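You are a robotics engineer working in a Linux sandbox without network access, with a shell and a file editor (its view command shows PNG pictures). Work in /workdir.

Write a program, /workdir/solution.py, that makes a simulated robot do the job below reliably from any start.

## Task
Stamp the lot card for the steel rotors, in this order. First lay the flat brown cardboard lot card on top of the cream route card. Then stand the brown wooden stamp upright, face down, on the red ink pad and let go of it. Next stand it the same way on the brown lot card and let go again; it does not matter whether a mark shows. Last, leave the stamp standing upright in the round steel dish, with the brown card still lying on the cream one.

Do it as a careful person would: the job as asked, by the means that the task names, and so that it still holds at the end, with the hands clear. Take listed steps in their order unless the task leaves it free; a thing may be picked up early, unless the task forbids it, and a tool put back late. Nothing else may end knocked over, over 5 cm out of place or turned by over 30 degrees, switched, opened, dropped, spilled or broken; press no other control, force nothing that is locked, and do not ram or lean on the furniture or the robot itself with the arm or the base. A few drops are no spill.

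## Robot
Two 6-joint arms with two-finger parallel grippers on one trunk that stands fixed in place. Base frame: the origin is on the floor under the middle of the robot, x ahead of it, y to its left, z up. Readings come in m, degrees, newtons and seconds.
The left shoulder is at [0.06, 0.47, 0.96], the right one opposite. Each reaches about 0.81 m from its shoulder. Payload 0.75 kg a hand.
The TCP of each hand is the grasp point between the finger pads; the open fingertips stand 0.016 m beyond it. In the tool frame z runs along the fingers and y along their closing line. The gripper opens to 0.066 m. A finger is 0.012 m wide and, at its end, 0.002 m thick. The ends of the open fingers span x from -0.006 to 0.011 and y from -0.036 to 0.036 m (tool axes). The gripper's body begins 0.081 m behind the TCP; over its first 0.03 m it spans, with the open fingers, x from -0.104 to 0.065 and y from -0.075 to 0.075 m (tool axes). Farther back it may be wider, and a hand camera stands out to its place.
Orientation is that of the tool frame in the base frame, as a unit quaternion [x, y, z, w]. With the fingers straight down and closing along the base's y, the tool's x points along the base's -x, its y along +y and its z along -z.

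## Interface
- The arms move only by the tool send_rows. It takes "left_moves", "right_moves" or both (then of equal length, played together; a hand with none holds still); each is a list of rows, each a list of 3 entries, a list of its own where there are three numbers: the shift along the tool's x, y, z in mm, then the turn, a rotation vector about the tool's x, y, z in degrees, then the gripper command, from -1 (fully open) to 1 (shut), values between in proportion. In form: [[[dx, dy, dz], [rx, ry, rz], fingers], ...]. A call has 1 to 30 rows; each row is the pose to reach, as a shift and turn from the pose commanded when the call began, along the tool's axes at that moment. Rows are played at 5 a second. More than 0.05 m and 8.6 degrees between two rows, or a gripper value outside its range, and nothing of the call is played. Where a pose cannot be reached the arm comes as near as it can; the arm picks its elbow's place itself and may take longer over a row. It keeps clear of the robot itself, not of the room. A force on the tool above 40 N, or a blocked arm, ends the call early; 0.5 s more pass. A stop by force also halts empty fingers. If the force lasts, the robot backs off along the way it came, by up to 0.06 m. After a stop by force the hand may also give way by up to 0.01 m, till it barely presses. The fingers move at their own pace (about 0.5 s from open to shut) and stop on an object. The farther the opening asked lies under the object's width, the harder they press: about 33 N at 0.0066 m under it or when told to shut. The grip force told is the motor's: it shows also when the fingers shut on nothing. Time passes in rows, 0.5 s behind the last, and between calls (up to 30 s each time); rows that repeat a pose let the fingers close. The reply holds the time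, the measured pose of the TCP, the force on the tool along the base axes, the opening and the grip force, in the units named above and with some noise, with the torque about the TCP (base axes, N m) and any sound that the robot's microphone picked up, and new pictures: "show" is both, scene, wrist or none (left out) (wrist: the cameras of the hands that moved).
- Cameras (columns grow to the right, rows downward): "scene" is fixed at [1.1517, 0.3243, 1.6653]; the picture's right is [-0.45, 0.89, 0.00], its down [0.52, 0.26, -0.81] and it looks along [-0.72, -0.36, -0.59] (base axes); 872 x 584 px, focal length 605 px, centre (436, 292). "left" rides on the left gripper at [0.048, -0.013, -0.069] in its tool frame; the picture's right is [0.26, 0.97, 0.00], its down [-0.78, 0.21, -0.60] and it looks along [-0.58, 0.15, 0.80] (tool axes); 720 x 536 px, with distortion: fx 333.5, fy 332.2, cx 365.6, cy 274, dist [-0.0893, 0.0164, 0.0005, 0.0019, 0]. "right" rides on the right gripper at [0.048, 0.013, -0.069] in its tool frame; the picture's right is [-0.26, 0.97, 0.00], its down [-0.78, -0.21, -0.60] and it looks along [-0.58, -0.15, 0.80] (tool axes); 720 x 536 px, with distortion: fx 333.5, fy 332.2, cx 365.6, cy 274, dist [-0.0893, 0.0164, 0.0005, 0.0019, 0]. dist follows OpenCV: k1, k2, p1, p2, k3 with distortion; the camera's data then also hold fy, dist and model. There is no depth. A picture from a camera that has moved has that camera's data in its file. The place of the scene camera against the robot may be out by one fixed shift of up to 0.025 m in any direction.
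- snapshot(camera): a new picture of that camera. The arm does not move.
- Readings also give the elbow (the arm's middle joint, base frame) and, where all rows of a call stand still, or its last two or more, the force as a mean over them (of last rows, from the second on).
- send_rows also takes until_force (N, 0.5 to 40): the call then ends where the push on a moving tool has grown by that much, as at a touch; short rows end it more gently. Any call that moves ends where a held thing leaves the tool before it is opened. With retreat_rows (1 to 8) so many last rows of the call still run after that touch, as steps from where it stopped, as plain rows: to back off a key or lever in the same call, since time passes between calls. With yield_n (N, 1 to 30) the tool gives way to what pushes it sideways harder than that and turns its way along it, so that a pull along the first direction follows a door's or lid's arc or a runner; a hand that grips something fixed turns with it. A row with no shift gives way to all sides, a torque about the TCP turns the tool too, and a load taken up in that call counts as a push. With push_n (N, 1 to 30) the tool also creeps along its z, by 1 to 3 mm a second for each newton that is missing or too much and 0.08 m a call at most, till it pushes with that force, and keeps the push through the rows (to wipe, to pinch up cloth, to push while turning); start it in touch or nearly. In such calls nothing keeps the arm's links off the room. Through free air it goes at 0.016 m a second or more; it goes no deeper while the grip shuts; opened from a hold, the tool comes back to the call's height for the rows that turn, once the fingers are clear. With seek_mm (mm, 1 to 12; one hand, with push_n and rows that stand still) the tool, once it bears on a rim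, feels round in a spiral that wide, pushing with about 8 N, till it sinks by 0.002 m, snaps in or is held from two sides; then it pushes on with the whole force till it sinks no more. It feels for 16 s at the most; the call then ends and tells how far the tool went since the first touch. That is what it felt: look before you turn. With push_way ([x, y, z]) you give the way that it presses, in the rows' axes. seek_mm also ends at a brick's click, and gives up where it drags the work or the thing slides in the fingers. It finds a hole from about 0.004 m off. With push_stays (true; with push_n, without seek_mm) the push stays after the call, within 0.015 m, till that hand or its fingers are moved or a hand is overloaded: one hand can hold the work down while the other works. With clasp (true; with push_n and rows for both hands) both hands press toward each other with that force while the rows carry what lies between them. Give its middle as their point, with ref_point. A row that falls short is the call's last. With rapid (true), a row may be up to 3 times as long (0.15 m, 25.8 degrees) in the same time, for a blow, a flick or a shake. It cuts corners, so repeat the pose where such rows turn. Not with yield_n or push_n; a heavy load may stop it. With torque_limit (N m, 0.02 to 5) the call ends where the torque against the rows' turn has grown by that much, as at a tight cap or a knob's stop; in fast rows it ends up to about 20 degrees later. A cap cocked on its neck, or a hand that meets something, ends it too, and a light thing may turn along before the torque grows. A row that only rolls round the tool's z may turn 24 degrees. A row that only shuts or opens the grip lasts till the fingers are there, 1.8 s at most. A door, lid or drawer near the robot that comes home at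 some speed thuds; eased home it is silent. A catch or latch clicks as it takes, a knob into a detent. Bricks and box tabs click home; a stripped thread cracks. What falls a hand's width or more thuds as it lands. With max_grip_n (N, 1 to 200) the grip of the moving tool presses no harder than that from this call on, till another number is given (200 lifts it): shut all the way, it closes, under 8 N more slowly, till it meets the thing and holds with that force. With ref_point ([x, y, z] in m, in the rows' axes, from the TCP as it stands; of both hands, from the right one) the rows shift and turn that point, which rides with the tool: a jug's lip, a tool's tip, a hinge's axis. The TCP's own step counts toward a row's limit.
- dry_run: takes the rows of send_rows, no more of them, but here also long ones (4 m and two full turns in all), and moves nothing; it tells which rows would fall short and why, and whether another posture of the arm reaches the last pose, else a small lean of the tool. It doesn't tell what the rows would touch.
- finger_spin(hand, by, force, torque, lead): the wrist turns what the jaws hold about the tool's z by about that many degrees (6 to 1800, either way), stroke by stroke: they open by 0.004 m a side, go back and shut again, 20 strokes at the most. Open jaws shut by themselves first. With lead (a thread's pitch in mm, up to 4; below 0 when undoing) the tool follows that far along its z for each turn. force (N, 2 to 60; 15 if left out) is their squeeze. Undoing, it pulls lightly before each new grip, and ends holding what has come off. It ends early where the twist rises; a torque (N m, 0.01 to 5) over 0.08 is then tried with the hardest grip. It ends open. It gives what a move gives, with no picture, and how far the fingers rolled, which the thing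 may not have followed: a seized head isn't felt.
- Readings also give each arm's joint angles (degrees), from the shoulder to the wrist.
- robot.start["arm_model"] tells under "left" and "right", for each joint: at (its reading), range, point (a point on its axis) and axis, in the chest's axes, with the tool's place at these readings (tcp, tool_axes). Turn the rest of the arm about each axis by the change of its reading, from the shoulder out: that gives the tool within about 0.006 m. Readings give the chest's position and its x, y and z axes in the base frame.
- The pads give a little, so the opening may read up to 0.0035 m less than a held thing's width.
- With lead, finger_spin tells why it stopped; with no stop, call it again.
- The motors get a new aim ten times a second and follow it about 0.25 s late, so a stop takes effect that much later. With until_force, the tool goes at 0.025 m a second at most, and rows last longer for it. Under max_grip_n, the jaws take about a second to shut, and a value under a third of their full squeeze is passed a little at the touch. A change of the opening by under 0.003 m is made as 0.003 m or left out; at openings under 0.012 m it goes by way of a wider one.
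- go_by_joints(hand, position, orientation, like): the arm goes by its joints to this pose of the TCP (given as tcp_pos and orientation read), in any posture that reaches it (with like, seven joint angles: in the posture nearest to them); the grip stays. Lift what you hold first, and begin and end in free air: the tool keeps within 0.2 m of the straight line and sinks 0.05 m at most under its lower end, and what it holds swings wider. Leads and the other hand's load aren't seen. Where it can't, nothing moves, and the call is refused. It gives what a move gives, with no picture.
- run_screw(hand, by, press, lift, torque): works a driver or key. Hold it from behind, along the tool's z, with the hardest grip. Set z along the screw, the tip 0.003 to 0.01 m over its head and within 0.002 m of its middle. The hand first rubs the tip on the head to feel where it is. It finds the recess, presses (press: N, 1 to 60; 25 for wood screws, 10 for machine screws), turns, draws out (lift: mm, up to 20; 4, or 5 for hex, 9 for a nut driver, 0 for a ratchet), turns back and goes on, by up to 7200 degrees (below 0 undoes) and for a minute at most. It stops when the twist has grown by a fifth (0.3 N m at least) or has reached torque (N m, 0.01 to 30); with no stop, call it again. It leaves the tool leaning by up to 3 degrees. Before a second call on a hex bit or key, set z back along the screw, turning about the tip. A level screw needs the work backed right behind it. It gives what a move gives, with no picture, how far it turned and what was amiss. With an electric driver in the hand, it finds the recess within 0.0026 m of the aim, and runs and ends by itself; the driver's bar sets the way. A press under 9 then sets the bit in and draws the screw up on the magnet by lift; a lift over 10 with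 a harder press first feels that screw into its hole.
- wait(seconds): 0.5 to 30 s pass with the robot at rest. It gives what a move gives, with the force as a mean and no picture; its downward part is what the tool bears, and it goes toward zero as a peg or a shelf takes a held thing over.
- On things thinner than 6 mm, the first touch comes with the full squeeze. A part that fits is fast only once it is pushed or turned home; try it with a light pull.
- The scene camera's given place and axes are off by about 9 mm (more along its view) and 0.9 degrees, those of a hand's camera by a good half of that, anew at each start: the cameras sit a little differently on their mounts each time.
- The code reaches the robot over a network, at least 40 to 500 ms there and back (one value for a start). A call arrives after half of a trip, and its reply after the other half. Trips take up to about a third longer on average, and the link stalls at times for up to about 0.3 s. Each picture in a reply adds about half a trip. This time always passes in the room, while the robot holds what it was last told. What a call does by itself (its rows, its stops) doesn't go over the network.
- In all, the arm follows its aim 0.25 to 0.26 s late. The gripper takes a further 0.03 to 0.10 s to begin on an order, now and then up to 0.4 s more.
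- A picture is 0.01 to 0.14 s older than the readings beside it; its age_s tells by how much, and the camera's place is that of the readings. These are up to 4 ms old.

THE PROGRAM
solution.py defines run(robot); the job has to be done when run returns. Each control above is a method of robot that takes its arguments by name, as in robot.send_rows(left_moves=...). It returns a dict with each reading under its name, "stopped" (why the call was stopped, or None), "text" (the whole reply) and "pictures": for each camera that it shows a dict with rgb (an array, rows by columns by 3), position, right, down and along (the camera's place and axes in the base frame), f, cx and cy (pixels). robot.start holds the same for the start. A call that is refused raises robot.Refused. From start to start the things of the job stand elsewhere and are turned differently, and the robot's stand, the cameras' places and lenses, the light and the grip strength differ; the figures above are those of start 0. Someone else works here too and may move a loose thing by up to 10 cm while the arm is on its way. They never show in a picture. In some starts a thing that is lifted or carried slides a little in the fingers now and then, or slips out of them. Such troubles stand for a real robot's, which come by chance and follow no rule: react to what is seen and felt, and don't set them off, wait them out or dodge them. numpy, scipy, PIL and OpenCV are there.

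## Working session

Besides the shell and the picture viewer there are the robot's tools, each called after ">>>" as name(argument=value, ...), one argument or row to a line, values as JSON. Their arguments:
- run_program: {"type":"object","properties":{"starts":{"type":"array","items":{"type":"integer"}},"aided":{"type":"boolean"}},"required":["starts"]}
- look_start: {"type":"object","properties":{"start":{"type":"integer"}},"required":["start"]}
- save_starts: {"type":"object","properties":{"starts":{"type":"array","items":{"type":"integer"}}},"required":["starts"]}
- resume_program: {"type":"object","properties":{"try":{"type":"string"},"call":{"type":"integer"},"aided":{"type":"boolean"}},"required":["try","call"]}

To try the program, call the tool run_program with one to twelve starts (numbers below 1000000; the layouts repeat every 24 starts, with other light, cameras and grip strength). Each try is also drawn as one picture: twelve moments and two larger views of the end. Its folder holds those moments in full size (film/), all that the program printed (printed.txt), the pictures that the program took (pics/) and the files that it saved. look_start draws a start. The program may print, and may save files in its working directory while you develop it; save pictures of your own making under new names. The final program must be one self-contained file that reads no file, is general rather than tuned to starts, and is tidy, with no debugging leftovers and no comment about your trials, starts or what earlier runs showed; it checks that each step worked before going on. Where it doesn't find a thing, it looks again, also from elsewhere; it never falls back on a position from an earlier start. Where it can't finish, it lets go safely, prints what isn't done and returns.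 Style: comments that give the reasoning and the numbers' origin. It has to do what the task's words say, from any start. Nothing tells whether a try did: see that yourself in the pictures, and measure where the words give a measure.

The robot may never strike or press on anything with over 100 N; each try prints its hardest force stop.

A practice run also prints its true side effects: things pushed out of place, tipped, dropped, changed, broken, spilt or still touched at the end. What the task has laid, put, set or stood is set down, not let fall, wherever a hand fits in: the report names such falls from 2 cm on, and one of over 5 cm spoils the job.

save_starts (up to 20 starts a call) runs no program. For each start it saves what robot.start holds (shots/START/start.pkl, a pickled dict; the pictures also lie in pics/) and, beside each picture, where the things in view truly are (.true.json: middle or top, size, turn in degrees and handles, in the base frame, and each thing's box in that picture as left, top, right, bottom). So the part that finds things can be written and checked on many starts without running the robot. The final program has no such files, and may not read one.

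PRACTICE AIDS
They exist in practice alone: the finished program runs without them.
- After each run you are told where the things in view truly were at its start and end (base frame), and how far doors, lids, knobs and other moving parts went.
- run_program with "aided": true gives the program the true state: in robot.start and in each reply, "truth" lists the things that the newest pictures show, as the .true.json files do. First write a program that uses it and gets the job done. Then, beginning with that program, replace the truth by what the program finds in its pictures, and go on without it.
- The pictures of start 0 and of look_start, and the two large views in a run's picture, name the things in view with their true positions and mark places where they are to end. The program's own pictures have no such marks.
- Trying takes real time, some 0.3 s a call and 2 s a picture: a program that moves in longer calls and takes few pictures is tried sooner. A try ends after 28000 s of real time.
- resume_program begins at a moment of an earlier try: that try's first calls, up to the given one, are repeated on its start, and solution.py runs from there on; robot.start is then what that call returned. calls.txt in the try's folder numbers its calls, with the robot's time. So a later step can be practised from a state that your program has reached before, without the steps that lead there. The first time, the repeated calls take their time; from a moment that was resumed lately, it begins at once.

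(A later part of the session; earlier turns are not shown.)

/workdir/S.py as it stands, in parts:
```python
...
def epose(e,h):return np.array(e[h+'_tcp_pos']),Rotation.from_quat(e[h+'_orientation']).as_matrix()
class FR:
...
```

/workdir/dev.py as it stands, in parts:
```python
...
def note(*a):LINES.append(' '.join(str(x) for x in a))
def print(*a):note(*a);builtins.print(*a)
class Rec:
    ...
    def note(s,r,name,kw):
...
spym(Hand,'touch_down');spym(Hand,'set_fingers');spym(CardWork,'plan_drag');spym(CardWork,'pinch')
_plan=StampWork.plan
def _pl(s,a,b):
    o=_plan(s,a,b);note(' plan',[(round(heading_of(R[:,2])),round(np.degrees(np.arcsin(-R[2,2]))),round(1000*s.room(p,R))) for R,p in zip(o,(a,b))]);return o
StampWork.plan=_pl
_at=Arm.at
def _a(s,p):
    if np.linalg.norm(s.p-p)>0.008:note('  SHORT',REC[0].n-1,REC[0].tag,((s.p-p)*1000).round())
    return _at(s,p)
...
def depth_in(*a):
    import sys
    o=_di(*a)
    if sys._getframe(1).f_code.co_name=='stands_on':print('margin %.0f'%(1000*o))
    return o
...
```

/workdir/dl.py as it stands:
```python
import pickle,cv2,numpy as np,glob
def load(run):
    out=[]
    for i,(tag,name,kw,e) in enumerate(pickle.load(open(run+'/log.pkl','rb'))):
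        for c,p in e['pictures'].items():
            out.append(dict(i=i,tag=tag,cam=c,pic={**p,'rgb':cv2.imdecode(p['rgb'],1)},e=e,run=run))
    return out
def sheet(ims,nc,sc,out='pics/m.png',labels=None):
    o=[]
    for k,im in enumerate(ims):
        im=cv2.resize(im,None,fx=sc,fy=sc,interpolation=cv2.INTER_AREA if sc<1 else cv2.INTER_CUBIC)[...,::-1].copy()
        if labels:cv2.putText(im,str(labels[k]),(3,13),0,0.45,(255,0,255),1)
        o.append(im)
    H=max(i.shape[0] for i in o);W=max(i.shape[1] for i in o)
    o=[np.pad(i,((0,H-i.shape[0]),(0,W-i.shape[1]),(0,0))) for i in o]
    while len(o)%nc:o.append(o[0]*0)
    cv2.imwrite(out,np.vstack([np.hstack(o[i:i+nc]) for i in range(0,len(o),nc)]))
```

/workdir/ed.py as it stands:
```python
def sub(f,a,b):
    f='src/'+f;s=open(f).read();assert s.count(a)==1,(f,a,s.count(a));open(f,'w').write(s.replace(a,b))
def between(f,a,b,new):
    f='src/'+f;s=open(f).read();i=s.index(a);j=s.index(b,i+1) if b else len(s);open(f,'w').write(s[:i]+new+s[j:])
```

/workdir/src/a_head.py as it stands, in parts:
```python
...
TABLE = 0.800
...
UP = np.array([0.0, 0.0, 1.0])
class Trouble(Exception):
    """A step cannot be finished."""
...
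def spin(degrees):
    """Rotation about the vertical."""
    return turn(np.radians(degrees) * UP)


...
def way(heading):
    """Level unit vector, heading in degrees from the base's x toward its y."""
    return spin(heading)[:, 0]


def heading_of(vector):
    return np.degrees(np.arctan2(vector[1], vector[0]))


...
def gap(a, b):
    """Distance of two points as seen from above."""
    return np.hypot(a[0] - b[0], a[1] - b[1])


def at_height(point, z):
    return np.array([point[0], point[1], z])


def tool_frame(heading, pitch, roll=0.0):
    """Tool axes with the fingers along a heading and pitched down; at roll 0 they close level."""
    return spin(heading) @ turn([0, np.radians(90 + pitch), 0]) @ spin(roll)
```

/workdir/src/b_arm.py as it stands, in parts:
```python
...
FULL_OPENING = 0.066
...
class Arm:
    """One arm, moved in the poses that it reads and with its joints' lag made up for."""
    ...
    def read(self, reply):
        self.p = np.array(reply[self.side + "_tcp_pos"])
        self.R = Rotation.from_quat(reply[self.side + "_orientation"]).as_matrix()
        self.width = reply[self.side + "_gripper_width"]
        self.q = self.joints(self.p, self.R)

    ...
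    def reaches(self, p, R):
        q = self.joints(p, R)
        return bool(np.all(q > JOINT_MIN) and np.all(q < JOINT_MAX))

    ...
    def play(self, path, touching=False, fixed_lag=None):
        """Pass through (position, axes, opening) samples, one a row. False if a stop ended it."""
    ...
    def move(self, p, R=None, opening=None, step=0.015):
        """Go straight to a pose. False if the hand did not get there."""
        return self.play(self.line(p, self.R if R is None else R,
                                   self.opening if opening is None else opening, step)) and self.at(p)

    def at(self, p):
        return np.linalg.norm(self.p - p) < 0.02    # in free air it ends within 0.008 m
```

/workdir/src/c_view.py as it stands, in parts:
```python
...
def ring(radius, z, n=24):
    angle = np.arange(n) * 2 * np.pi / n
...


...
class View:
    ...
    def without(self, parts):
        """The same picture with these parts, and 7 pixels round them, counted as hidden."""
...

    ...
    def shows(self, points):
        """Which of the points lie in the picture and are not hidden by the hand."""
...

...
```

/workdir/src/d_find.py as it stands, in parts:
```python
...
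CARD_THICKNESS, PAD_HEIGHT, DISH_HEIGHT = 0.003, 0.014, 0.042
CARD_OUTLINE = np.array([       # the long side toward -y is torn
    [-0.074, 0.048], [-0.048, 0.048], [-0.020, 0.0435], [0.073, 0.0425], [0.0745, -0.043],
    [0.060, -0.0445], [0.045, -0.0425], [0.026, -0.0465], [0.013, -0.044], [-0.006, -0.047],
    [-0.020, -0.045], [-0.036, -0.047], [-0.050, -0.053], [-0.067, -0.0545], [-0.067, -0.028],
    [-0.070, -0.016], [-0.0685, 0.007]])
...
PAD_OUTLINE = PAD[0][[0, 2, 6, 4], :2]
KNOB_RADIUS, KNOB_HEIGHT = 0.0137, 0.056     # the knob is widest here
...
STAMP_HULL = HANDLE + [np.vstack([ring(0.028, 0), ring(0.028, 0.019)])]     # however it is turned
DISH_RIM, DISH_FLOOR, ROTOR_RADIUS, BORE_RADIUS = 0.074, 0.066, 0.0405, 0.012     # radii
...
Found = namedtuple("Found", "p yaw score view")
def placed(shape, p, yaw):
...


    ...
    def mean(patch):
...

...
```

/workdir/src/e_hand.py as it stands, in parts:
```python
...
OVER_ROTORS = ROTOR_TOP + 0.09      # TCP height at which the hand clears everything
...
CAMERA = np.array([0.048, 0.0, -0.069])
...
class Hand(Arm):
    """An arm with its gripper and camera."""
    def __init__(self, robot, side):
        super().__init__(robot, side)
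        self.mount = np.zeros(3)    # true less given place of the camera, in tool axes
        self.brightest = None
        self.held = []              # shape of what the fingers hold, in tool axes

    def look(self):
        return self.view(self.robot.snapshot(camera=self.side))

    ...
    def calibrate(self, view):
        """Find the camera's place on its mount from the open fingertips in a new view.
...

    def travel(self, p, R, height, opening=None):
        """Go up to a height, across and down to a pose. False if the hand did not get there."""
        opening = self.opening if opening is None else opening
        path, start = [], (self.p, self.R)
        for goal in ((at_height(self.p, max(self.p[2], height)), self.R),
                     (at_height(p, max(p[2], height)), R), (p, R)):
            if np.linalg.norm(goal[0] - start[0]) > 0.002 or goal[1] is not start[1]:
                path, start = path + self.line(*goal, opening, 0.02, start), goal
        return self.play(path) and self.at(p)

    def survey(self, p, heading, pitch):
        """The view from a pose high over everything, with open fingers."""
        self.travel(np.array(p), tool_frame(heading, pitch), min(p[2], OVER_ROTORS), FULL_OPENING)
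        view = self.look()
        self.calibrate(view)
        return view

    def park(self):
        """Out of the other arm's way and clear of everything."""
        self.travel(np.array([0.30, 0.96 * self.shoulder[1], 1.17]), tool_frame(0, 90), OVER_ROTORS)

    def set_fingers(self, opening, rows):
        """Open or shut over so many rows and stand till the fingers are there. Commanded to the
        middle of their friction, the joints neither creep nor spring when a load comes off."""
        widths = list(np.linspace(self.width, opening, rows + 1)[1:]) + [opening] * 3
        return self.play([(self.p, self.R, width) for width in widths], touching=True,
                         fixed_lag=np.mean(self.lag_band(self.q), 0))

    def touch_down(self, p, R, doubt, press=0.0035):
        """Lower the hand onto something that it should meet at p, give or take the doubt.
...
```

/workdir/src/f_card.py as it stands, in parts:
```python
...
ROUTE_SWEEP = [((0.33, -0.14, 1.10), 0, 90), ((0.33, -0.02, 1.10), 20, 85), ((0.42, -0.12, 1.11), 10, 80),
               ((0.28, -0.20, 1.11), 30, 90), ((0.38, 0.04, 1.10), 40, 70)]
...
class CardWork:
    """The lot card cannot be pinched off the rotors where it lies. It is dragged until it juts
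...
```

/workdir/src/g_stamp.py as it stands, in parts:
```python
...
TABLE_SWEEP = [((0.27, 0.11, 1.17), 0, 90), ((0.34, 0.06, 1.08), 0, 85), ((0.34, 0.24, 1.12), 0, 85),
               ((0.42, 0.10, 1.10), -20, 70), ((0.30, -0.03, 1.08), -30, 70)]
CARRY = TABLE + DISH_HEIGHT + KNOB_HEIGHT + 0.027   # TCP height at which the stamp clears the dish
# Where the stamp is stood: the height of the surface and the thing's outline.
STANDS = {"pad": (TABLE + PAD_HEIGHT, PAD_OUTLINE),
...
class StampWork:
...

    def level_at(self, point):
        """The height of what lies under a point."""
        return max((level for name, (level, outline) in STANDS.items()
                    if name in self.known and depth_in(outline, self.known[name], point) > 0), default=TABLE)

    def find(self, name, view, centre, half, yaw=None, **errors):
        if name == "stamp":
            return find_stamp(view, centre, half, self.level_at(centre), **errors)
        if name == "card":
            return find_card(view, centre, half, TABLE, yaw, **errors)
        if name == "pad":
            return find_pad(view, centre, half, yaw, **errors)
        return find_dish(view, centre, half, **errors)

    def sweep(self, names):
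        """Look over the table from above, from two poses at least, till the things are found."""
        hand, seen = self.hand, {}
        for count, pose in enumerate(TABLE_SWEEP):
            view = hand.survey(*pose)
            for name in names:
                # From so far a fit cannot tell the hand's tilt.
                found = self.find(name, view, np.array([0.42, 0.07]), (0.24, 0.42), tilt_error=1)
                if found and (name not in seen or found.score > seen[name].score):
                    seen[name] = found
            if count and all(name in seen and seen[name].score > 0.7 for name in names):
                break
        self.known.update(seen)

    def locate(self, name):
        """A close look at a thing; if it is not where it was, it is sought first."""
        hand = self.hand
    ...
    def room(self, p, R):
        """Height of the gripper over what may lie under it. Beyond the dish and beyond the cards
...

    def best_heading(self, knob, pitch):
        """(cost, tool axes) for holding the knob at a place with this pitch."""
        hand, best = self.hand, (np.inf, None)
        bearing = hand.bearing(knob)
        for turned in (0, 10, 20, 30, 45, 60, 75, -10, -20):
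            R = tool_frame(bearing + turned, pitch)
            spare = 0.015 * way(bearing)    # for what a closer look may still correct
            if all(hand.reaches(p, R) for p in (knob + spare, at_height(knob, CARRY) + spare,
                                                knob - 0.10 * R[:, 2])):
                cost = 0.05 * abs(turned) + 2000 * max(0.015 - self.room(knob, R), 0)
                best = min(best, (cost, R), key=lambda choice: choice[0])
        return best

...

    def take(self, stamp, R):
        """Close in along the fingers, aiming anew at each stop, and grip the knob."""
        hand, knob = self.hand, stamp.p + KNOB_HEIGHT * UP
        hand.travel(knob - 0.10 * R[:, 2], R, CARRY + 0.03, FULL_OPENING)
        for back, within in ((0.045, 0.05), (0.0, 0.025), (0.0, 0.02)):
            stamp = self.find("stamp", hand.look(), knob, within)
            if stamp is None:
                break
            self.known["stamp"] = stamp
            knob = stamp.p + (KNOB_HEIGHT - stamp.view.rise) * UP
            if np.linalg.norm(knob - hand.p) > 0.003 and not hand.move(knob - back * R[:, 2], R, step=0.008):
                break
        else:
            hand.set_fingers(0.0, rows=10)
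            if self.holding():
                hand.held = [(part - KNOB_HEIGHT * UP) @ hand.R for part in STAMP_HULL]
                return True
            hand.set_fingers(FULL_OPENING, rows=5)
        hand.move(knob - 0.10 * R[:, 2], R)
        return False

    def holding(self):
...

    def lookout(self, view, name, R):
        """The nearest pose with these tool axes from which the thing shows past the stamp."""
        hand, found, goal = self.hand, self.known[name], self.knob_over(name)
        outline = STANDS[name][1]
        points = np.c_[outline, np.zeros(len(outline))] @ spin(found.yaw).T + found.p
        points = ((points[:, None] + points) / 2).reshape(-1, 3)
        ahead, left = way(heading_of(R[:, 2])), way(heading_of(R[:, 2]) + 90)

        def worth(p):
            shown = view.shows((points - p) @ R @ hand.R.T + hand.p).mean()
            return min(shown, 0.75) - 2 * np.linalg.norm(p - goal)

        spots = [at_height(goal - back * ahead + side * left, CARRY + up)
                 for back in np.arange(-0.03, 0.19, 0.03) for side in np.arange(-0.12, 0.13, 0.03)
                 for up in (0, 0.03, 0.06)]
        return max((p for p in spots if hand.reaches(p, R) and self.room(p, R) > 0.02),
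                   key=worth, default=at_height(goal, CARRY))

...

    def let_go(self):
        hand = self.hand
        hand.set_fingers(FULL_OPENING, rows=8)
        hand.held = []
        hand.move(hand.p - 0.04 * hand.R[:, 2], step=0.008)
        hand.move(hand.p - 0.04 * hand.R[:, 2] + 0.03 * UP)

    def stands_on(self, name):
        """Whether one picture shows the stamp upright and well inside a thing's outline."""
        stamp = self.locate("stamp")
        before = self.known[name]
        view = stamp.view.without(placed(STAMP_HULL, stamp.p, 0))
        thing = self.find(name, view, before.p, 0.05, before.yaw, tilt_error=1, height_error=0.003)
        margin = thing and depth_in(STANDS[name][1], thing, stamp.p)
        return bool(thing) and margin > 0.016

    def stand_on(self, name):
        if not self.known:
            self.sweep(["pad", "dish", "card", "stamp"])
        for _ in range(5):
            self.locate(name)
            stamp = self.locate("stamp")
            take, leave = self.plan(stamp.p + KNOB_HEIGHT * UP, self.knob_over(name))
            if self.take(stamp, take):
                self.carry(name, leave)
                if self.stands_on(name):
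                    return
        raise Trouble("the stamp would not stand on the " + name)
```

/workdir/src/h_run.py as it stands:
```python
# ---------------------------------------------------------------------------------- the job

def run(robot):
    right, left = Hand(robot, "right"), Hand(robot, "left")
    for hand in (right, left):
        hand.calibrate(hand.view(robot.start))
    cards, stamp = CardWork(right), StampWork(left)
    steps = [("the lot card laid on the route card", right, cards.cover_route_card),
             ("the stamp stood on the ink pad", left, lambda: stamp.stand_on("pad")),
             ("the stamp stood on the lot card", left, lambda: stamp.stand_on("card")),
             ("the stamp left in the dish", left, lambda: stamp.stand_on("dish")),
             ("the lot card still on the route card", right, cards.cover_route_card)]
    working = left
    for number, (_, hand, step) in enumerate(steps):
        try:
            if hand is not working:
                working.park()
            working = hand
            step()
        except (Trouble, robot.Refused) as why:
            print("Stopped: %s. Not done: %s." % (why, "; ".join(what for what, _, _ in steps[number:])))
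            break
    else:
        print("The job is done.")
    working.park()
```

```bash
cd /workdir && cp -r src src_021 && python3 - <<'E'
from ed import *
# ---- hand
sub('e_hand.py','''        self.held = []              # shape of what the fingers hold, in tool axes
''','''        self.held = []              # shape of what the fingers hold, in tool axes
        self.other, self.parked = None, False
''')
between('e_hand.py','    def travel(self','    def set_fingers','''    def travel(self, p, R, height, opening=None):
        """Go up to a height, across and down to a pose. False if the hand did not get there.
        The arms work over the same ground, so the other one makes way first."""
        self.parked = p is self.rest
        if not (self.parked or self.other.parked):
            self.other.park()
        opening = self.opening if opening is None else opening
        path, start = [], (self.p, self.R)
        for goal in ((at_height(self.p, max(self.p[2], height)), self.R),
                     (at_height(p, max(p[2], height)), R), (p, R)):
            if np.linalg.norm(goal[0] - start[0]) > 0.002 or goal[1] is not start[1]:
                path, start = path + self.line(*goal, opening, 0.02, start), goal
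        return self.play(path) and self.at(p)

    def park(self):
        self.travel(self.rest, tool_frame(0, 90), OVER_ROTORS)

    def survey(self, p, heading, pitch):
        """The view from a pose high over everything."""
        self.travel(np.array(p), tool_frame(heading, pitch), min(p[2], OVER_ROTORS),
                    None if self.held else FULL_OPENING)
        view = self.look()
        if not self.held:
            self.calibrate(view)
        return view

''')
sub('e_hand.py','''        self.other, self.parked = None, False
''','''        self.rest = np.array([0.30, 0.96 * self.shoulder[1], 1.17])     # clear of everything
        self.other, self.parked = None, False
''')
open('src/e_hand.py','a').write('')
s=open('src/e_hand.py').read().rstrip('\n')+'''

    def let_go(self):
        """Open, and draw the fingers back along themselves."""
        self.set_fingers(FULL_OPENING, rows=8)
        self.held = []
        self.move(self.p - 0.04 * self.R[:, 2], step=0.008)
        self.move(self.p - 0.04 * self.R[:, 2] + 0.03 * UP)

    def put_down(self):
        """Lower what is still held straight down till it touches something, and let it go."""
        if self.held and self.width > 0.0007:
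            doubt = (self.p[2] - TABLE - 0.03) / 2
            self.touch_down(self.p - doubt * UP, self.R, doubt, press=0.0065)
        if self.held:
            self.let_go()


'''
open('src/e_hand.py','w').write(s)

# ---- stamp
between('g_stamp.py','# Where the stamp is stood','    def level_at','''# Where the stamp is stood: height of the surface, its outline, and how far from its middle the
# stamp may be aimed along its x and y, which leaves some 35 mm for the stamp and the arm's errors.
Stand = namedtuple("Stand", "level outline leeway")
STANDS = {"pad": Stand(TABLE + PAD_HEIGHT, PAD_OUTLINE, np.array([0.012, 0.002])),
          "card": Stand(TABLE + CARD_THICKNESS, CARD_OUTLINE, np.array([0.036, 0.010])),
          "dish": Stand(TABLE + 0.014, ring(DISH_FLOOR, 0)[:, :2], np.array([0.012, 0.012]))}


class StampWork:
    """The stamp is taken by its knob and set down at the same pitch, so that it stays upright."""

    def __init__(self, left, right):
        self.left, self.right = left, right
        self.hand = left
        self.known = {}         # name: Found, as last seen

''')
between('g_stamp.py','    def level_at','    def find(','''    def level_at(self, point):
        """The height of what lies under a point."""
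        return max((stand.level for name, stand in STANDS.items() if name in self.known
                    and depth_in(stand.outline, self.known[name], point) > 0), default=TABLE)

''')
sub('g_stamp.py','''        hand, seen = self.hand, {}
        for count, pose in enumerate(TABLE_SWEEP):
''','''        seen = {}
        poses = [(self.left, pose) for pose in TABLE_SWEEP] + [(self.right, pose) for pose in ROUTE_SWEEP]
        for count, (hand, pose) in enumerate(poses):
''')
between('g_stamp.py','    def best_heading','    def take(','''    def best_heading(self, hand, knob, pitch):
        """(cost, tool axes) for holding the knob at a place with this pitch."""
        best, bearing = (np.inf, None), hand.bearing(knob)
        for turned in (0, 10, 20, 30, 45, 60, 75, -10, -20):    # the wrist toward the robot
            R = tool_frame(bearing + turned * np.sign(hand.shoulder[1]), pitch)
            spare = 0.015 * way(bearing)    # for what a closer look may still correct
            if all(hand.reaches(p, R) for p in (knob + spare, at_height(knob, CARRY) + spare,
                                                knob - 0.10 * R[:, 2])):
                cost = 0.05 * abs(turned) + 2000 * max(0.015 - self.room(knob, R), 0)
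                best = min(best, (cost, R), key=lambda choice: choice[0])
        return best

    def plan(self, hand, name):
        """(cost, tool axes for taking the stamp, tool axes for leaving it on a thing): as steep
        as the arm reaches both places, and clear of the things around. Under 50 degrees the
        camera sees the table only at a grazing angle and its stalk comes low."""
        places, plans = (self.known["stamp"].p + KNOB_HEIGHT * UP, self.knob_over(hand, name)), []
        for pitch in range(85, 29, -5):
            (cost, take), (more, leave) = (self.best_heading(hand, p, pitch) for p in places)
            plans.append((cost + more - 0.3 * pitch + max(50 - pitch, 0), take, leave))
        return min(plans, key=lambda plan: plan[0])

    def knob_over(self, hand, name):
        """Where the knob is when the stamp stands on a thing. A little nearer to the arm, a far
        thing is reached with a steeper hand, and the camera's stalk stays outside the dish."""
        thing, stand = self.known[name], STANDS[name]
        nearer = max(gap(thing.p, hand.shoulder) - 0.66, 0.01 if name == "dish" else 0)
        shift = np.clip(-nearer * way(hand.bearing(thing.p) - thing.yaw)[:2], -stand.leeway, stand.leeway)
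        return at_height(thing.p + spin(thing.yaw)[:, :2] @ shift, stand.level + KNOB_HEIGHT)

''')
between('g_stamp.py','    def lookout','    def stands_on','''    def lookouts(self, view, name, R):
        """Poses from which a thing shows past the held stamp, best first: little of it hidden,
        seen from well above, and with the arm nearly as it will be when setting the stamp down."""
        hand, thing, goal = self.hand, self.known[name], self.knob_over(self.hand, name)
        points = STANDS[name].outline @ spin(thing.yaw)[:, :2].T + thing.p
        points = ((points[:, None] + points) / 2).reshape(-1, 3)
        heading, pitch = heading_of(R[:, 2]), np.degrees(np.arcsin(-R[2, 2]))
        poses = []
        for steeper, back, side, up in itertools.product(
                (0, 15, 30), np.arange(-0.03, 0.19, 0.03), np.arange(-0.12, 0.13, 0.03), (0, 0.03, 0.06)):
            p = at_height(goal - back * way(heading) + side * way(heading + 90), CARRY + up)
            axes = tool_frame(heading, pitch + steeper)
            if pitch + steeper < 91 and hand.reaches(p, axes) and self.room(p, axes) > 0.02:
                shown = view.shows((points - p) @ axes @ hand.R.T + hand.p).mean()
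                line = p + axes @ CAMERA - thing.p
                above = line[2] / np.linalg.norm(line)
                poses.append((2 * min(shown, 0.8) + 2 * min(above, 0.75) - 2 * np.linalg.norm(p - goal)
                              - 0.003 * steeper, p, axes))
        return [pose[1:] for pose in sorted(poses, key=lambda pose: -pose[0])]

    def sight(self, name, R):
        """With the stamp in the hand, make sure that a thing is where it was, or see where it is
        now. Half hidden, a thing can be mistaken, so a new place has to be seen well, and twice."""
        hand, view, first, tried = self.hand, self.hand.look(), self.known[name], []
        for _ in range(4):
            before = self.known[name]
            pose = next((pose for pose in self.lookouts(view, name, R)
                         if all(gap(pose[0], p) > 0.04 for p in tried)), None)
            if pose is None or not hand.travel(*pose, CARRY):
                break
            tried.append(pose[0])
            view = hand.look()
            fits = [self.find(name, view, first.p, 0.04, first.yaw), self.find(name, view, first.p, 0.14)]
            found = max(filter(None, fits), key=lambda f: f.score, default=None)
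            if found and gap(found.p, first.p) < 0.035:
                self.known[name] = first._replace(p=(first.p + found.p) / 2) if found.score > 0.7 else first
                return True
            if found and found.score > 0.75:
                self.known[name] = found
                if gap(found.p, before.p) < 0.025:
                    return True
        self.known[name] = first
        return False

    def carry(self, name, R, sure):
        """Bring the held stamp over a thing and set it down; failing that, back where it stood."""
        hand = self.hand
        places = 2 * [(hand.p, hand.R)]
        hand.move(at_height(hand.p, CARRY), step=0.008)
        if self.holding() and (sure or self.sight(name, R)):
            places = 2 * [(self.knob_over(hand, name), R)] + places
        for knob, R in places:
            if not self.holding() or (hand.travel(knob + 0.035 * UP, R, CARRY)
                                      and hand.touch_down(knob, R, 0.017, press=0.0065)):
                self.known["stamp"] = self.known["stamp"]._replace(p=at_height(hand.p, self.level_at(hand.p)))
                return hand.let_go()
        raise Trouble("the stamp could not be set down")

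''')
between('g_stamp.py','    def stands_on',None,'''    def stands_on(self, name):
        """Whether one picture shows the stamp upright and well inside a thing's outline. In the
        dish it has to be clear of the wall with its corners, 28 mm from its middle."""
        stamp = self.locate("stamp")
        before = self.known[name]
        view = stamp.view.without(placed(STAMP_HULL, stamp.p, 0))
        thing = self.find(name, view, before.p, 0.05, before.yaw, tilt_error=1, height_error=0.003)
        margin = thing and depth_in(STANDS[name].outline, thing, stamp.p)
        return bool(thing) and margin > (0.028 if name == "dish" else 0.016)

    def stand_on(self, name):
        """Stand the stamp on the pad, on the card or in the dish, and let go of it."""
        self.sweep([thing for thing in ("pad", "dish", "card", "stamp") if thing not in self.known])
        before = None
        for _ in range(5):
            # A change of hands is worth it only for a clearly better plan.
            self.hand = min(self.left, self.right,
                            key=lambda hand: self.plan(hand, name)[0] + 5 * (hand is not self.hand))
            thing, stamp = self.locate(name), self.locate("stamp")
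            cost, take, leave = self.plan(self.hand, name)
            if cost < np.inf and self.take(stamp, take):
                # What a look past the stamp missed, and a free look finds unmoved, is there.
                self.carry(name, leave, sure=before is not None and gap(thing.p, before.p) < 0.02)
                if self.stands_on(name):
                    return
                before = thing
        raise Trouble("the stamp would not stand on the " + name)


''')
sub('g_stamp.py','''        for count, (hand, pose) in enumerate(poses):
            view = hand.survey(*pose)
''','''        for count, (hand, pose) in enumerate(poses if names else []):
            view = hand.survey(*pose)
''')
sub('g_stamp.py','''        self.known.update(seen)
''','''        self.known.update(seen)
        if len(seen) < len(names):
            raise Trouble("not found: " + ", ".join(name for name in names if name not in seen))
''')
open('src/h_run.py','w').write('''# ---------------------------------------------------------------------------------- the job

def run(robot):
    left, right = Hand(robot, "left"), Hand(robot, "right")
    left.other, right.other = right, left
    for hand in (left, right):
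        hand.calibrate(hand.view(robot.start))
    cards, stamp = CardWork(right), StampWork(left, right)
    steps = [("the lot card laid on the route card", cards.cover_route_card),
             ("the stamp stood on the ink pad", lambda: stamp.stand_on("pad")),
             ("the stamp stood on the lot card", lambda: stamp.stand_on("card")),
             ("the stamp left in the dish", lambda: stamp.stand_on("dish")),
             ("the lot card still on the route card", cards.cover_route_card)]
    for number, (_, step) in enumerate(steps):
        try:
            step()
        except (Trouble, robot.Refused) as why:
            print("Stopped: %s. Not done: %s." % (why, "; ".join(what for what, _ in steps[number:])))
            break
    else:
        print("The job is done.")
    for hand in (left, right):
        hand.put_down()
        if not hand.parked:
            hand.park()


''')
s=open('dev.py').read()
a=s.index('_plan=StampWork.plan');b=s.index('_at=Arm.at')
s=s[:a]+'''_plan=StampWork.plan
def _pl(s,h,n):
    import sys
    o=_plan(s,h,n)
    note(' plan' if sys._getframe(1).f_code.co_name=='stand_on' else ' cand',h.side,n,'%.1f'%o[0],[(round(heading_of(R[:,2])),round(np.degrees(np.arcsin(-R[2,2]))),round(1000*s.room(p,R))) for R,p in zip(o[1:],(s.known['stamp'].p+KNOB_HEIGHT*UP,s.knob_over(h,n))) if R is not None]);return o
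StampWork.plan=_pl
'''+s[b:]
open('dev.py','w').write(s)
E
./mk.sh; python3 -c "import solution"
```

```text
(no output)
```

>>> run_program(
  starts=[600014,16,1022,92023],
  aided=true,
)

```text
start 600014: the program ran to its end; ended at 294 s after 168 calls; force stops 0; side effects: none; picture: runs/024_start600014/film.png
truly, at the start (base frame, m): lot card middle [0.709, -0.454, 1.02], turned -90.0 degrees; route card middle [0.4, -0.185, 0.8], turned -84.0 degrees; inspection stamp middle [0.407, -0.046, 0.835], turned 64.0 degrees; ink pad middle [0.52, 0.06, 0.807], turned -55.0 degrees; dish top [0.357, 0.151, 0.814], turned -2.0 degrees; shipping box middle [0.4, 0.33, 0.855], turned -90.0 degrees; scored bush middle [0.326, -0.582, 0.814], turned -90.0 degrees; bronze bush middle [0.353, -0.602, 0.814], turned -90.0 degrees; large rotor middle [0.582, -0.722, 0.997], turned -85.0 degrees; bronze bush middle [0.42, -0.652, 0.814], turned -90.0 degrees; large rotor middle [0.587, -0.639, 0.997], turned -72.0 degrees; open carton middle [0.411, -0.522, 0.861], turned -90.0 degrees; large rotor middle [0.582, -0.722, 0.953], turned -81.0 degrees; bronze bush middle [0.359, -0.502, 0.814], turned -90.0 degrees; large rotor middle [0.579, -0.556, 0.997], turned -82.0 degrees; right parts cupboard door middle [0.329, 0.768, 0.92], turned to 0.0 degrees (shut 0.0, open 105.0)
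truly, at the end (base frame, m): lot card middle [0.407, -0.19, 0.802], turned -45.0 degrees; route card middle [0.401, -0.186, 0.8], turned -84.0 degrees; inspection stamp middle [0.346, 0.136, 0.849], turned 91.0 degrees; ink pad middle [0.521, 0.059, 0.807], turned -55.0 degrees; dish top [0.357, 0.151, 0.814], turned -2.0 degrees; large rotor middle [0.576, -0.39, 0.997], turned -58.0 degrees; large rotor middle [0.587, -0.474, 0.997], turned -60.0 degrees; large rotor middle [0.579, -0.556, 0.997], turned -82.0 degrees; large rotor middle [0.572, -0.391, 0.953], turned -86.0 degrees; open carton middle [0.411, -0.522, 0.861], turned -90.0 degrees; large rotor middle [0.587, -0.473, 0.953], turned -88.0 degrees; bronze bush middle [0.359, -0.502, 0.814], turned -90.0 degrees; bronze bush middle [0.368, -0.402, 0.814], turned -90.0 degrees; shipping box middle [0.4, 0.33, 0.855], turned -90.0 degrees; large rotor middle [0.58, -0.556, 0.953], turned -72.0 degrees; bronze bush middle [0.418, -0.452, 0.814], turned -90.0 degrees
truly, parts that move: right parts cupboard door turns from 0 (shut) to 105 (open) degrees: 0 at the start, 0 to 0 on the way, 0 at the end
margin 33
margin 38
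margin 57
The job is done.

start 16: the program ran to its end; ended at 282 s after 153 calls; force stops 0; side effects: none; picture: runs/024_start16/film.png
truly, at the start (base frame, m): lot card middle [0.709, -0.454, 1.02], turned -90.0 degrees; route card middle [0.4, -0.185, 0.8], turned -84.0 degrees; inspection stamp middle [0.383, -0.023, 0.835], turned 14.0 degrees; ink pad middle [0.493, -0.066, 0.807], turned -9.0 degrees; dish top [0.523, 0.125, 0.814], turned -89.0 degrees; shipping box middle [0.4, 0.33, 0.855], turned -90.0 degrees; scored bush middle [0.325, -0.582, 0.814], turned -90.0 degrees; bronze bush middle [0.353, -0.602, 0.814], turned -90.0 degrees; bronze bush middle [0.42, -0.652, 0.814], turned -90.0 degrees; large rotor middle [0.582, -0.722, 0.997], turned -85.0 degrees; open carton middle [0.41, -0.522, 0.861], turned -90.0 degrees; right parts cupboard door middle [0.329, 0.768, 0.92], turned to 0.0 degrees (shut 0.0, open 105.0); large rotor middle [0.586, -0.639, 0.997], turned -72.0 degrees; bronze bush middle [0.359, -0.502, 0.814], turned -90.0 degrees; bronze bush middle [0.418, -0.552, 0.814], turned -90.0 degrees; large rotor middle [0.582, -0.722, 0.953], turned -81.0 degrees
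truly, at the end (base frame, m): lot card middle [0.406, -0.176, 0.802], turned -51.0 degrees; route card middle [0.404, -0.181, 0.8], turned -84.0 degrees; inspection stamp middle [0.406, -0.177, 0.838], turned 0.0 degrees; ink pad middle [0.493, -0.066, 0.807], turned -9.0 degrees; dish top [0.523, 0.125, 0.814], turned -89.0 degrees; large rotor middle [0.572, -0.392, 0.997], turned -57.0 degrees; large rotor middle [0.587, -0.474, 0.997], turned -60.0 degrees; large rotor middle [0.579, -0.556, 0.997], turned -82.0 degrees; open carton middle [0.41, -0.522, 0.861], turned -90.0 degrees; large rotor middle [0.572, -0.391, 0.953], turned -86.0 degrees; large rotor middle [0.587, -0.473, 0.953], turned -88.0 degrees; bronze bush middle [0.359, -0.502, 0.814], turned -90.0 degrees; bronze bush middle [0.368, -0.402, 0.814], turned -90.0 degrees; shipping box middle [0.4, 0.33, 0.855], turned -90.0 degrees; large rotor middle [0.58, -0.556, 0.953], turned -72.0 degrees; bronze bush middle [0.418, -0.452, 0.814], turned -90.0 degrees
truly, parts that move: right parts cupboard door turns from 0 (shut) to 105 (open) degrees: 0 at the start, 0 to 0 on the way, 0 at the end
margin 34
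margin 42
Stopped: the stamp would not stand on the dish. Not done: the stamp left in the dish; the lot card still on the route card.

start 1022: the program ran to its end; ended at 286 s after 173 calls; force stops 0; side effects: none; picture: runs/024_start1022/film.png
truly, at the start (base frame, m): lot card middle [0.709, -0.454, 1.02], turned -90.0 degrees; route card middle [0.4, -0.185, 0.8], turned -84.0 degrees; inspection stamp middle [0.407, -0.046, 0.835], turned 64.0 degrees; ink pad middle [0.52, 0.06, 0.807], turned -55.0 degrees; dish top [0.357, 0.151, 0.814], turned -2.0 degrees; shipping box middle [0.4, 0.33, 0.855], turned -90.0 degrees; bronze bush middle [0.353, -0.602, 0.814], turned -90.0 degrees; large rotor middle [0.582, -0.722, 0.997], turned -85.0 degrees; bronze bush middle [0.42, -0.652, 0.814], turned -90.0 degrees; large rotor middle [0.586, -0.639, 0.997], turned -72.0 degrees; open carton middle [0.41, -0.522, 0.861], turned -90.0 degrees; large rotor middle [0.582, -0.722, 0.953], turned -81.0 degrees; bronze bush middle [0.359, -0.502, 0.814], turned -90.0 degrees; large rotor middle [0.579, -0.556, 0.997], turned -82.0 degrees; right parts cupboard door middle [0.329, 0.768, 0.92], turned to 0.0 degrees (shut 0.0, open 105.0); large rotor middle [0.587, -0.639, 0.953], turned -56.0 degrees
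truly, at the end (base frame, m): lot card middle [0.408, -0.19, 0.802], turned -47.0 degrees; route card middle [0.402, -0.188, 0.8], turned -84.0 degrees; inspection stamp middle [0.353, 0.145, 0.849], turned 93.0 degrees; ink pad middle [0.52, 0.059, 0.807], turned -55.0 degrees; dish top [0.357, 0.151, 0.814], turned -2.0 degrees; large rotor middle [0.587, -0.474, 0.997], turned -60.0 degrees; large rotor middle [0.585, -0.367, 0.997], turned -80.0 degrees; large rotor middle [0.579, -0.556, 0.997], turned -82.0 degrees; large rotor middle [0.572, -0.391, 0.953], turned -86.0 degrees; open carton middle [0.41, -0.522, 0.861], turned -90.0 degrees; large rotor middle [0.587, -0.473, 0.953], turned -88.0 degrees; bronze bush middle [0.368, -0.402, 0.814], turned -90.0 degrees; bronze bush middle [0.359, -0.502, 0.814], turned -90.0 degrees; large rotor middle [0.58, -0.556, 0.953], turned -72.0 degrees; shipping box middle [0.4, 0.33, 0.855], turned -90.0 degrees; bronze bush middle [0.418, -0.452, 0.814], turned -90.0 degrees
truly, parts that move: right parts cupboard door turns from 0 (shut) to 105 (open) degrees: 0 at the start, 0 to 0 on the way, 0 at the end
margin 35
margin 35
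margin 59
The job is done.

start 92023: the program ran to its end; ended at 347 s after 188 calls; force stops 0; side effects: none; picture: runs/024_start92023/film.png
truly, at the start (base frame, m): lot card middle [0.659, -0.354, 1.02], turned -90.0 degrees; route card middle [0.35, -0.085, 0.8], turned -84.0 degrees; inspection stamp middle [0.339, 0.074, 0.835], turned 31.0 degrees; ink pad middle [0.497, 0.065, 0.807], turned -167.0 degrees; dish top [0.386, 0.234, 0.814], turned 62.0 degrees; shipping box middle [0.35, 0.43, 0.855], turned -90.0 degrees; large rotor middle [0.532, -0.622, 0.997], turned -85.0 degrees; large rotor middle [0.536, -0.539, 0.997], turned -72.0 degrees; large rotor middle [0.532, -0.622, 0.953], turned -81.0 degrees; large rotor middle [0.537, -0.539, 0.953], turned -56.0 degrees; large rotor middle [0.532, -0.622, 0.909], turned -70.0 degrees; large rotor middle [0.529, -0.456, 0.997], turned -82.0 degrees; bronze bush middle [0.37, -0.552, 0.814], turned -90.0 degrees; bronze bush middle [0.303, -0.502, 0.814], turned -90.0 degrees; scored bush middle [0.275, -0.482, 0.814], turned -90.0 degrees; large rotor middle [0.617, -0.626, 0.997], turned -78.0 degrees
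truly, at the end (base frame, m): lot card middle [0.359, -0.073, 0.802], turned -46.0 degrees; route card middle [0.354, -0.085, 0.8], turned -84.0 degrees; inspection stamp middle [0.378, 0.234, 0.849], turned 94.0 degrees; ink pad middle [0.498, 0.064, 0.807], turned -167.0 degrees; dish top [0.386, 0.234, 0.814], turned 62.0 degrees; large rotor middle [0.529, -0.456, 0.997], turned -82.0 degrees; large rotor middle [0.537, -0.374, 0.997], turned -60.0 degrees; large rotor middle [0.536, -0.539, 0.997], turned -72.0 degrees; large rotor middle [0.53, -0.456, 0.953], turned -72.0 degrees; large rotor middle [0.524, -0.291, 0.997], turned -57.0 degrees; large rotor middle [0.537, -0.373, 0.953], turned -88.0 degrees; large rotor middle [0.537, -0.539, 0.953], turned -56.0 degrees; shipping box middle [0.35, 0.43, 0.855], turned -90.0 degrees; large rotor middle [0.532, -0.622, 0.997], turned -85.0 degrees; open carton middle [0.36, -0.422, 0.861], turned -90.0 degrees; large rotor middle [0.53, -0.456, 0.909], turned -69.0 degrees
margin 34
margin 43
margin 57
The job is done.
```

```bash
cd /workdir && grep -h "cand\| plan \|sight\|touch\|SHORT" runs/024_start16/notes.txt | cut -c1-120 | head -30; grep -h "cand\| plan \|sight\|touch\|SHORT" runs/024_start600014/notes.txt | cut -c1-120; cat > t11.py <<'E'
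from S import *
import sys
L=pickle.load(open(glob.glob('runs/'+sys.argv[1])[0]+'/log.pkl','rb'))
on=False
for i,(tag,name,kw,e) in enumerate(L):
    if 'pinch' in tag or 'lay' in tag and 'touch' not in tag:
        p,R=epose(e,'right');t=e['T']['lot card']
        rot=[(t['centre'],t['yaw']) for t in e.get('truth') or [] if 'rotor' in t['name'] and t['centre'][2]>0.99]
        rot=max(rot,key=lambda r:r[0][1]-3*r[0][0],default=None)
        print(i,tag,name,(p*1000).round(),'hd %.0f pitch %.0f'%(heading_of(R[:,2]),np.degrees(np.arcsin(-R[2,2]))),'card',t['centre'],t['yaw'],t['tilt'],t.get('foot_top_z'),rot)
E
python3 t11.py 024_start1022
```

```text
 #16 touch 1.051 off [-0. -0.  5.] z 1.0450
 #31 touch 1.0477 off [ 1. -1.  4.] z 1.0442
 #54 touch 0.8851 off [ 1.  1. 10.] z 0.8828
 cand left pad -8.0 [(-48, 45, 26), (-54, 45, 40)]
 cand right pad -24.0 [(54, 80, 25), (42, 80, 39)]
 plan right pad -21.0 [(55, 70, 25), (44, 70, 39)]
 #81 carry/sight ink p 0.99 err(1 3) dyaw -2 lean(-2.6 -2.0) rise 3 true [ 0.493 -0.066  0.807] -9.0 0
 #81 carry/sight ink p 0.99 err(1 3) dyaw -2 lean(-2.6 -2.0) rise 3 true [ 0.493 -0.066  0.807] -9.0 0
 #91 touch 0.8735 off [ 2.  0. -0.] z 0.8697
 cand left card -2.0 [(-51, 40, 41), (-63, 40, 30)]
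 cand right card -22.5 [(44, 75, 39), (40, 75, 28)]
 plan right card -22.5 [(43, 75, 39), (41, 75, 28)]
 #112 carry/sight lot c 0.90 err(1 6) dyaw -37 lean(-2.7 1.6) rise 1 true [ 0.405 -0.177  0.802] -51.0 0
 #112 carry/sight lot c 0.90 err(1 6) dyaw -37 lean(-2.7 1.6) rise 1 true [ 0.405 -0.177  0.802] -51.0 0
 #121 touch 0.8631 off [1. 2. 2.] z 0.8610
 cand left dish 40.3 [(-52, 30, 19), (8, 30, 2)]
 cand right dish 12.5 [(21, 30, 19), (42, 30, 17)]
 plan right dish inf [(41, 85, 29)]
 cand left dish 40.3 [(-52, 30, 19), (8, 30, 2)]
 cand right dish inf [(41, 85, 29)]
 plan left dish inf []
 cand left dish inf []
 cand right dish 12.5 [(20, 30, 19), (42, 30, 17)]
 plan right dish inf [(41, 85, 29)]
 cand left dish 40.3 [(-52, 30, 19), (9, 30, 2)]
 cand right dish inf [(41, 85, 29)]
 plan left dish inf []
 cand left dish inf []
 cand right dish inf [(40, 85, 29)]
 plan left dish inf []
 #15 touch 1.0441 off [1. 1. 7.] z 1.0406
 #29 touch 1.041 off [0. 1. 7.] z 1.0404
 #54 touch 0.8816 off [0. 2. 3.] z 0.8756
 cand left pad -21.0 [(-55, 70, 25), (-39, 70, 39)]
 cand right pad 12.0 [(41, 30, 16), (39, 30, 30)]
 plan left pad -19.5 [(-55, 65, 25), (-41, 65, 39)]
  SHORT 70 take/travel [  1.   2. -11.]
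  SHORT 72 take/move [ 1. -6.  9.]
 #80 carry/sight ink p 0.99 err(9 21) dyaw 2 lean(4.1 -5.5) rise -1 true [0.52  0.06  0.807] -55.0 0
 #80 carry/sight ink p 0.99 err(9 21) dyaw 2 lean(4.1 -5.5) rise -1 true [0.52  0.06  0.807] -55.0 0
 #91 touch 0.8689 off [ 3. -1. -2.] z 0.8684
 cand left card -1.5 [(-31, 40, 41), (-61, 40, 30)]
 cand right card 5.5 [(39, 35, 37), (29, 35, 26)]
 plan left card -1.5 [(-31, 40, 41), (-61, 40, 30)]
 #112 carry/sight lot c 0.81 err(9 3) dyaw -32 lean(-0.2 -2.7) rise 5 true [ 0.407 -0.19   0.802] -45.0 0
 #112 carry/sight lot c 0.81 err(9 3) dyaw -32 lean(-0.2 -2.7) rise 5 true [ 0.407 -0.19   0.802] -45.0 0
 #123 touch 0.8614 off [-0. -2. -6.] z 0.8534
 cand left dish 44.0 [(-61, 40, 30), (29, 40, -6)]
 cand right dish -14.0 [(23, 50, 29), (66, 50, 40)]
 plan right dish -14.0 [(23, 50, 29), (65, 50, 40)]
 #147 carry/sight dish 0.77 err(1 -4) dyaw 2 lean(0.6 2.3) rise 9 true [0.357 0.151 0.814] -2.0 None
 #147 carry/sight dish 0.77 err(1 -4) dyaw 2 lean(0.6 2.3) rise 9 true [0.357 0.151 0.814] -2.0 None
 #159 touch 0.8713 off [-1.  2. -7.] z 0.8633
36 pinch/travel send_rows [ 467. -377. 1138.] hd -41 pitch 55 card [0.552, -0.435, 1.02] -96.0 0 [1.018, 1.021] ([0.572, -0.392, 0.997], -57.0)
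37 pinch/move send_rows [ 463. -379. 1116.] hd -42 pitch 2 card [0.552, -0.435, 1.02] -96.0 0 [1.018, 1.021] ([0.572, -0.392, 0.997], -57.0)
38 pinch snapshot [ 463. -379. 1116.] hd -42 pitch 2 card [0.552, -0.435, 1.02] -96.0 0 [1.018, 1.021] ([0.572, -0.392, 0.997], -57.0)
39 pinch/move send_rows [ 479. -368. 1087.] hd -35 pitch -7 card [0.552, -0.435, 1.02] -96.0 0 [1.018, 1.021] ([0.572, -0.392, 0.997], -57.0)
40 pinch/move send_rows [ 482. -366. 1027.] hd -36 pitch -8 card [0.552, -0.435, 1.02] -96.0 0 [1.018, 1.021] ([0.572, -0.392, 0.997], -57.0)
41 pinch/move send_rows [ 526. -407. 1025.] hd -35 pitch -8 card [0.552, -0.435, 1.02] -96.0 0 [1.018, 1.021] ([0.572, -0.392, 0.997], -57.0)
42 pinch/set_fingers send_rows [ 525. -408. 1028.] hd -36 pitch -8 card [0.552, -0.435, 1.021] -95.0 5 [1.012, 1.031] ([0.572, -0.392, 0.997], -57.0)
43 lay/move send_rows [ 524. -409. 1046.] hd -36 pitch -8 card [0.552, -0.435, 1.039] -95.0 5 [1.029, 1.048] ([0.572, -0.392, 0.997], -57.0)
44 lay/move send_rows [ 552. -411. 1049.] hd -36 pitch -8 card [0.58, -0.438, 1.041] -95.0 5 [1.032, 1.05] ([0.577, -0.391, 0.997], -54.0)
45 lay/move send_rows [ 557. -294. 1049.] hd -36 pitch -8 card [0.589, -0.319, 1.039] -94.0 4 [1.03, 1.048] ([0.585, -0.367, 0.997], -80.0)
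46 lay/move send_rows [ 436. -216. 1048.] hd 8 pitch 70 card [0.438, -0.194, 1.024] -70.0 72 [0.917, 1.131] ([0.585, -0.367, 0.997], -80.0)
47 lay/move send_rows [ 437. -218.  970.] hd 7 pitch 70 card [0.44, -0.199, 0.946] -72.0 72 [0.839, 1.054] ([0.585, -0.367, 0.997], -80.0)
48 lay snapshot [ 437. -218.  970.] hd 7 pitch 70 card [0.44, -0.199, 0.946] -72.0 72 [0.839, 1.054] ([0.585, -0.367, 0.997], -80.0)
49 lay/move send_rows [ 420. -207.  973.] hd 8 pitch 70 card [0.423, -0.187, 0.949] -72.0 72 [0.842, 1.057] ([0.585, -0.367, 0.997], -80.0)
50 lay snapshot [ 420. -207.  973.] hd 8 pitch 70 card [0.423, -0.187, 0.949] -72.0 72 [0.842, 1.057] ([0.585, -0.367, 0.997], -80.0)
51 lay/move send_rows [ 419. -205.  912.] hd 8 pitch 70 card [0.424, -0.186, 0.888] -73.0 72 [0.78, 0.995] ([0.585, -0.367, 0.997], -80.0)
61 lay/set_fingers send_rows [ 420. -200.  868.] hd 9 pitch 69 card [0.413, -0.186, 0.834] -60.0 49 [0.749, 0.918] ([0.585, -0.367, 0.997], -80.0)
62 lay/move send_rows [ 399. -202.  834.] hd 8 pitch 70 card [0.406, -0.187, 0.817] -50.0 20 [0.777, 0.856] ([0.585, -0.367, 0.997], -80.0)
63 lay/move send_rows [ 373. -210.  836.] hd 9 pitch 70 card [0.408, -0.187, 0.802] -47.0 0 [0.8, 0.803] ([0.585, -0.367, 0.997], -80.0)
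64 lay/move send_rows [ 370. -207.  952.] hd 8 pitch 70 card [0.408, -0.187, 0.802] -47.0 0 [0.8, 0.803] ([0.585, -0.367, 0.997], -80.0)
```

```bash
cd /workdir && python3 - <<'E'
from ed import *
sub('g_stamp.py','''        thing is reached with a steeper hand, and the camera's stalk stays outside the dish."""
        thing, stand = self.known[name], STANDS[name]
''','''        thing is reached with a steeper hand, and the camera's stalk stays outside the dish.
        On the card the left arm counts, which has the farthest to go from there to the dish."""
        thing, stand, hand = self.known[name], STANDS[name], self.left if name == "card" else hand
''')
E
cat > t12.py <<'E'
from S import *
import json
L,Rr=Hand(FR,'left'),Hand(FR,'right')
def pitch(R):return round(np.degrees(np.arcsin(-R[2,2])))
for s in range(24):
    T={}
    for f in glob.glob('shots/%d/**/*.true.json'%s,recursive=True):
        j=json.load(open(f))
        for t in (j if isinstance(j,list) else j.get('things',j.get('truth',[]))):T[t['name']]=(np.array(t.get('centre',t.get('top'))),t['yaw'])
    W=StampWork(L,Rr);o=[]
    for k,n in(('stamp','inspection stamp'),('pad','ink pad'),('card','route card'),('dish','dish')):W.known[k]=Found(at_height(T[n][0],TABLE),T[n][1],1,None)
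    for n in('pad','card','dish'):
        W.hand=min(L,Rr,key=lambda hand: W.plan(hand, n)[0] + 5 * (hand is not W.hand))
        c,a,b=W.plan(W.hand,n);k=W.knob_over(W.hand,n)
        o.append('%s %5.1f p%d h%d,%d r%d,%d'%(W.hand.side[0],c,pitch(a),heading_of(a[:,2]),heading_of(b[:,2]),1000*W.room(W.known['stamp'].p+KNOB_HEIGHT*UP,a),1000*W.room(k,b)))
        W.known['stamp']=W.known['stamp']._replace(p=k-KNOB_HEIGHT*UP)
    print(s,' | '.join(o))
E
python3 t12.py
```

```text
Traceback (most recent call last):
  File "/workdir/t12.py", line 9, in <module>
    for t in (j if isinstance(j,list) else j.get('things',j.get('truth',[]))):T[t['name']]=(np.array(t.get('centre',t.get('top'))),t['yaw'])
                                                                                                                                   ~^^^^^^^
KeyError: 'yaw'
```

```bash
cd /workdir && sed -i "s/t\['yaw'\])/t.get('yaw',0))/" t12.py && python3 t12.py
```

```text
0 l -18.0 p60 h-57,-47 r25,39 | l -16.5 p55 h-47,-60 r39,28 | l -14.2 p55 h-60,8 r28,39
1 l -22.5 p75 h-47,-44 r24,38 | l -22.5 p75 h-44,-57 r38,27 | l -25.5 p85 h-57,-22 r28,27
2 l -24.0 p80 h-49,-44 r25,39 | l -24.0 p80 h-44,-57 r39,28 | l -25.5 p85 h-57,-26 r28,27
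3 l -20.5 p70 h-67,-46 r24,38 | l -19.5 p65 h-46,-62 r38,27 | l -17.2 p65 h-62,13 r27,38
4 l -16.5 p55 h-54,-48 r25,39 | l -16.5 p55 h-48,-60 r39,28 | l -14.2 p55 h-60,9 r28,39
5 l -22.5 p75 h-61,-50 r24,38 | l -16.5 p55 h-50,-60 r39,28 | l -14.2 p55 h-60,9 r28,39
6 l -18.5 p65 h-81,-46 r20,38 | l -19.5 p65 h-46,-62 r38,27 | l -17.2 p65 h-62,10 r27,38
7 l -21.0 p70 h-54,-42 r24,38 | l -19.5 p65 h-42,-62 r38,27 | l -17.2 p65 h-62,9 r27,38
8 l -24.0 p80 h-43,-40 r25,39 | l -24.0 p80 h-40,-57 r39,28 | l -25.5 p85 h-57,-26 r28,27
9 l -25.0 p85 h-44,-44 r25,39 | l -25.5 p85 h-44,-57 r39,28 | l -25.5 p85 h-57,-23 r28,27
10 l -19.5 p65 h-54,-45 r24,38 | l -19.5 p65 h-45,-62 r38,27 | l -17.2 p65 h-62,12 r27,38
11 l -25.0 p85 h-45,-46 r25,39 | l -22.5 p75 h-46,-60 r38,27 | l -22.5 p75 h-60,-32 r27,15
12 l  -2.4 p75 h-72,-53 r5,38 | r -22.5 p75 h53,50 r38,27 | l -14.2 p55 h-64,5 r28,39
13 l  25.8 p85 h-27,-40 r-9,39 | l -25.5 p85 h-40,-57 r39,28 | l -25.5 p85 h-57,-30 r28,27
14 l -19.5 p65 h-56,-41 r24,38 | l  -1.5 p40 h-31,-62 r32,29 | r -14.0 p50 h24,64 r28,39
15 l  55.5 p75 h-10,-43 r-22,38 | l -22.5 p75 h-43,-57 r38,27 | l -25.5 p85 h-57,-22 r28,27
16 r -22.5 p75 h54,43 r24,38 | r -22.5 p75 h43,44 r38,27 | l   0.2 p40 h-62,8 r29,30
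17 l -16.5 p55 h-56,-46 r25,39 | l -16.5 p55 h-46,-60 r39,28 | l -14.2 p55 h-60,2 r28,36
18 l -21.0 p70 h-57,-47 r24,38 | l -19.5 p65 h-47,-62 r38,27 | l -17.2 p65 h-62,10 r27,38
19 r -24.0 p80 h52,43 r25,39 | r -24.0 p80 h43,49 r39,28 | r -14.0 p50 h69,61 r28,39
20 l -21.0 p70 h-55,-46 r24,38 | l -21.0 p70 h-46,-60 r38,27 | l -22.5 p75 h-60,-33 r27,15
21 l -21.0 p70 h-60,-50 r24,38 | l -16.5 p55 h-50,-64 r39,28 | l -14.2 p55 h-64,2 r28,36
22 l   9.7 p70 h-79,-46 r0,38 | l -19.5 p65 h-46,-62 r38,27 | l -18.0 p65 h-62,0 r27,38
23 r   9.2 p70 h75,45 r0,38 | r -21.0 p70 h45,50 r38,27 | l -14.2 p55 h-64,4 r28,39
```

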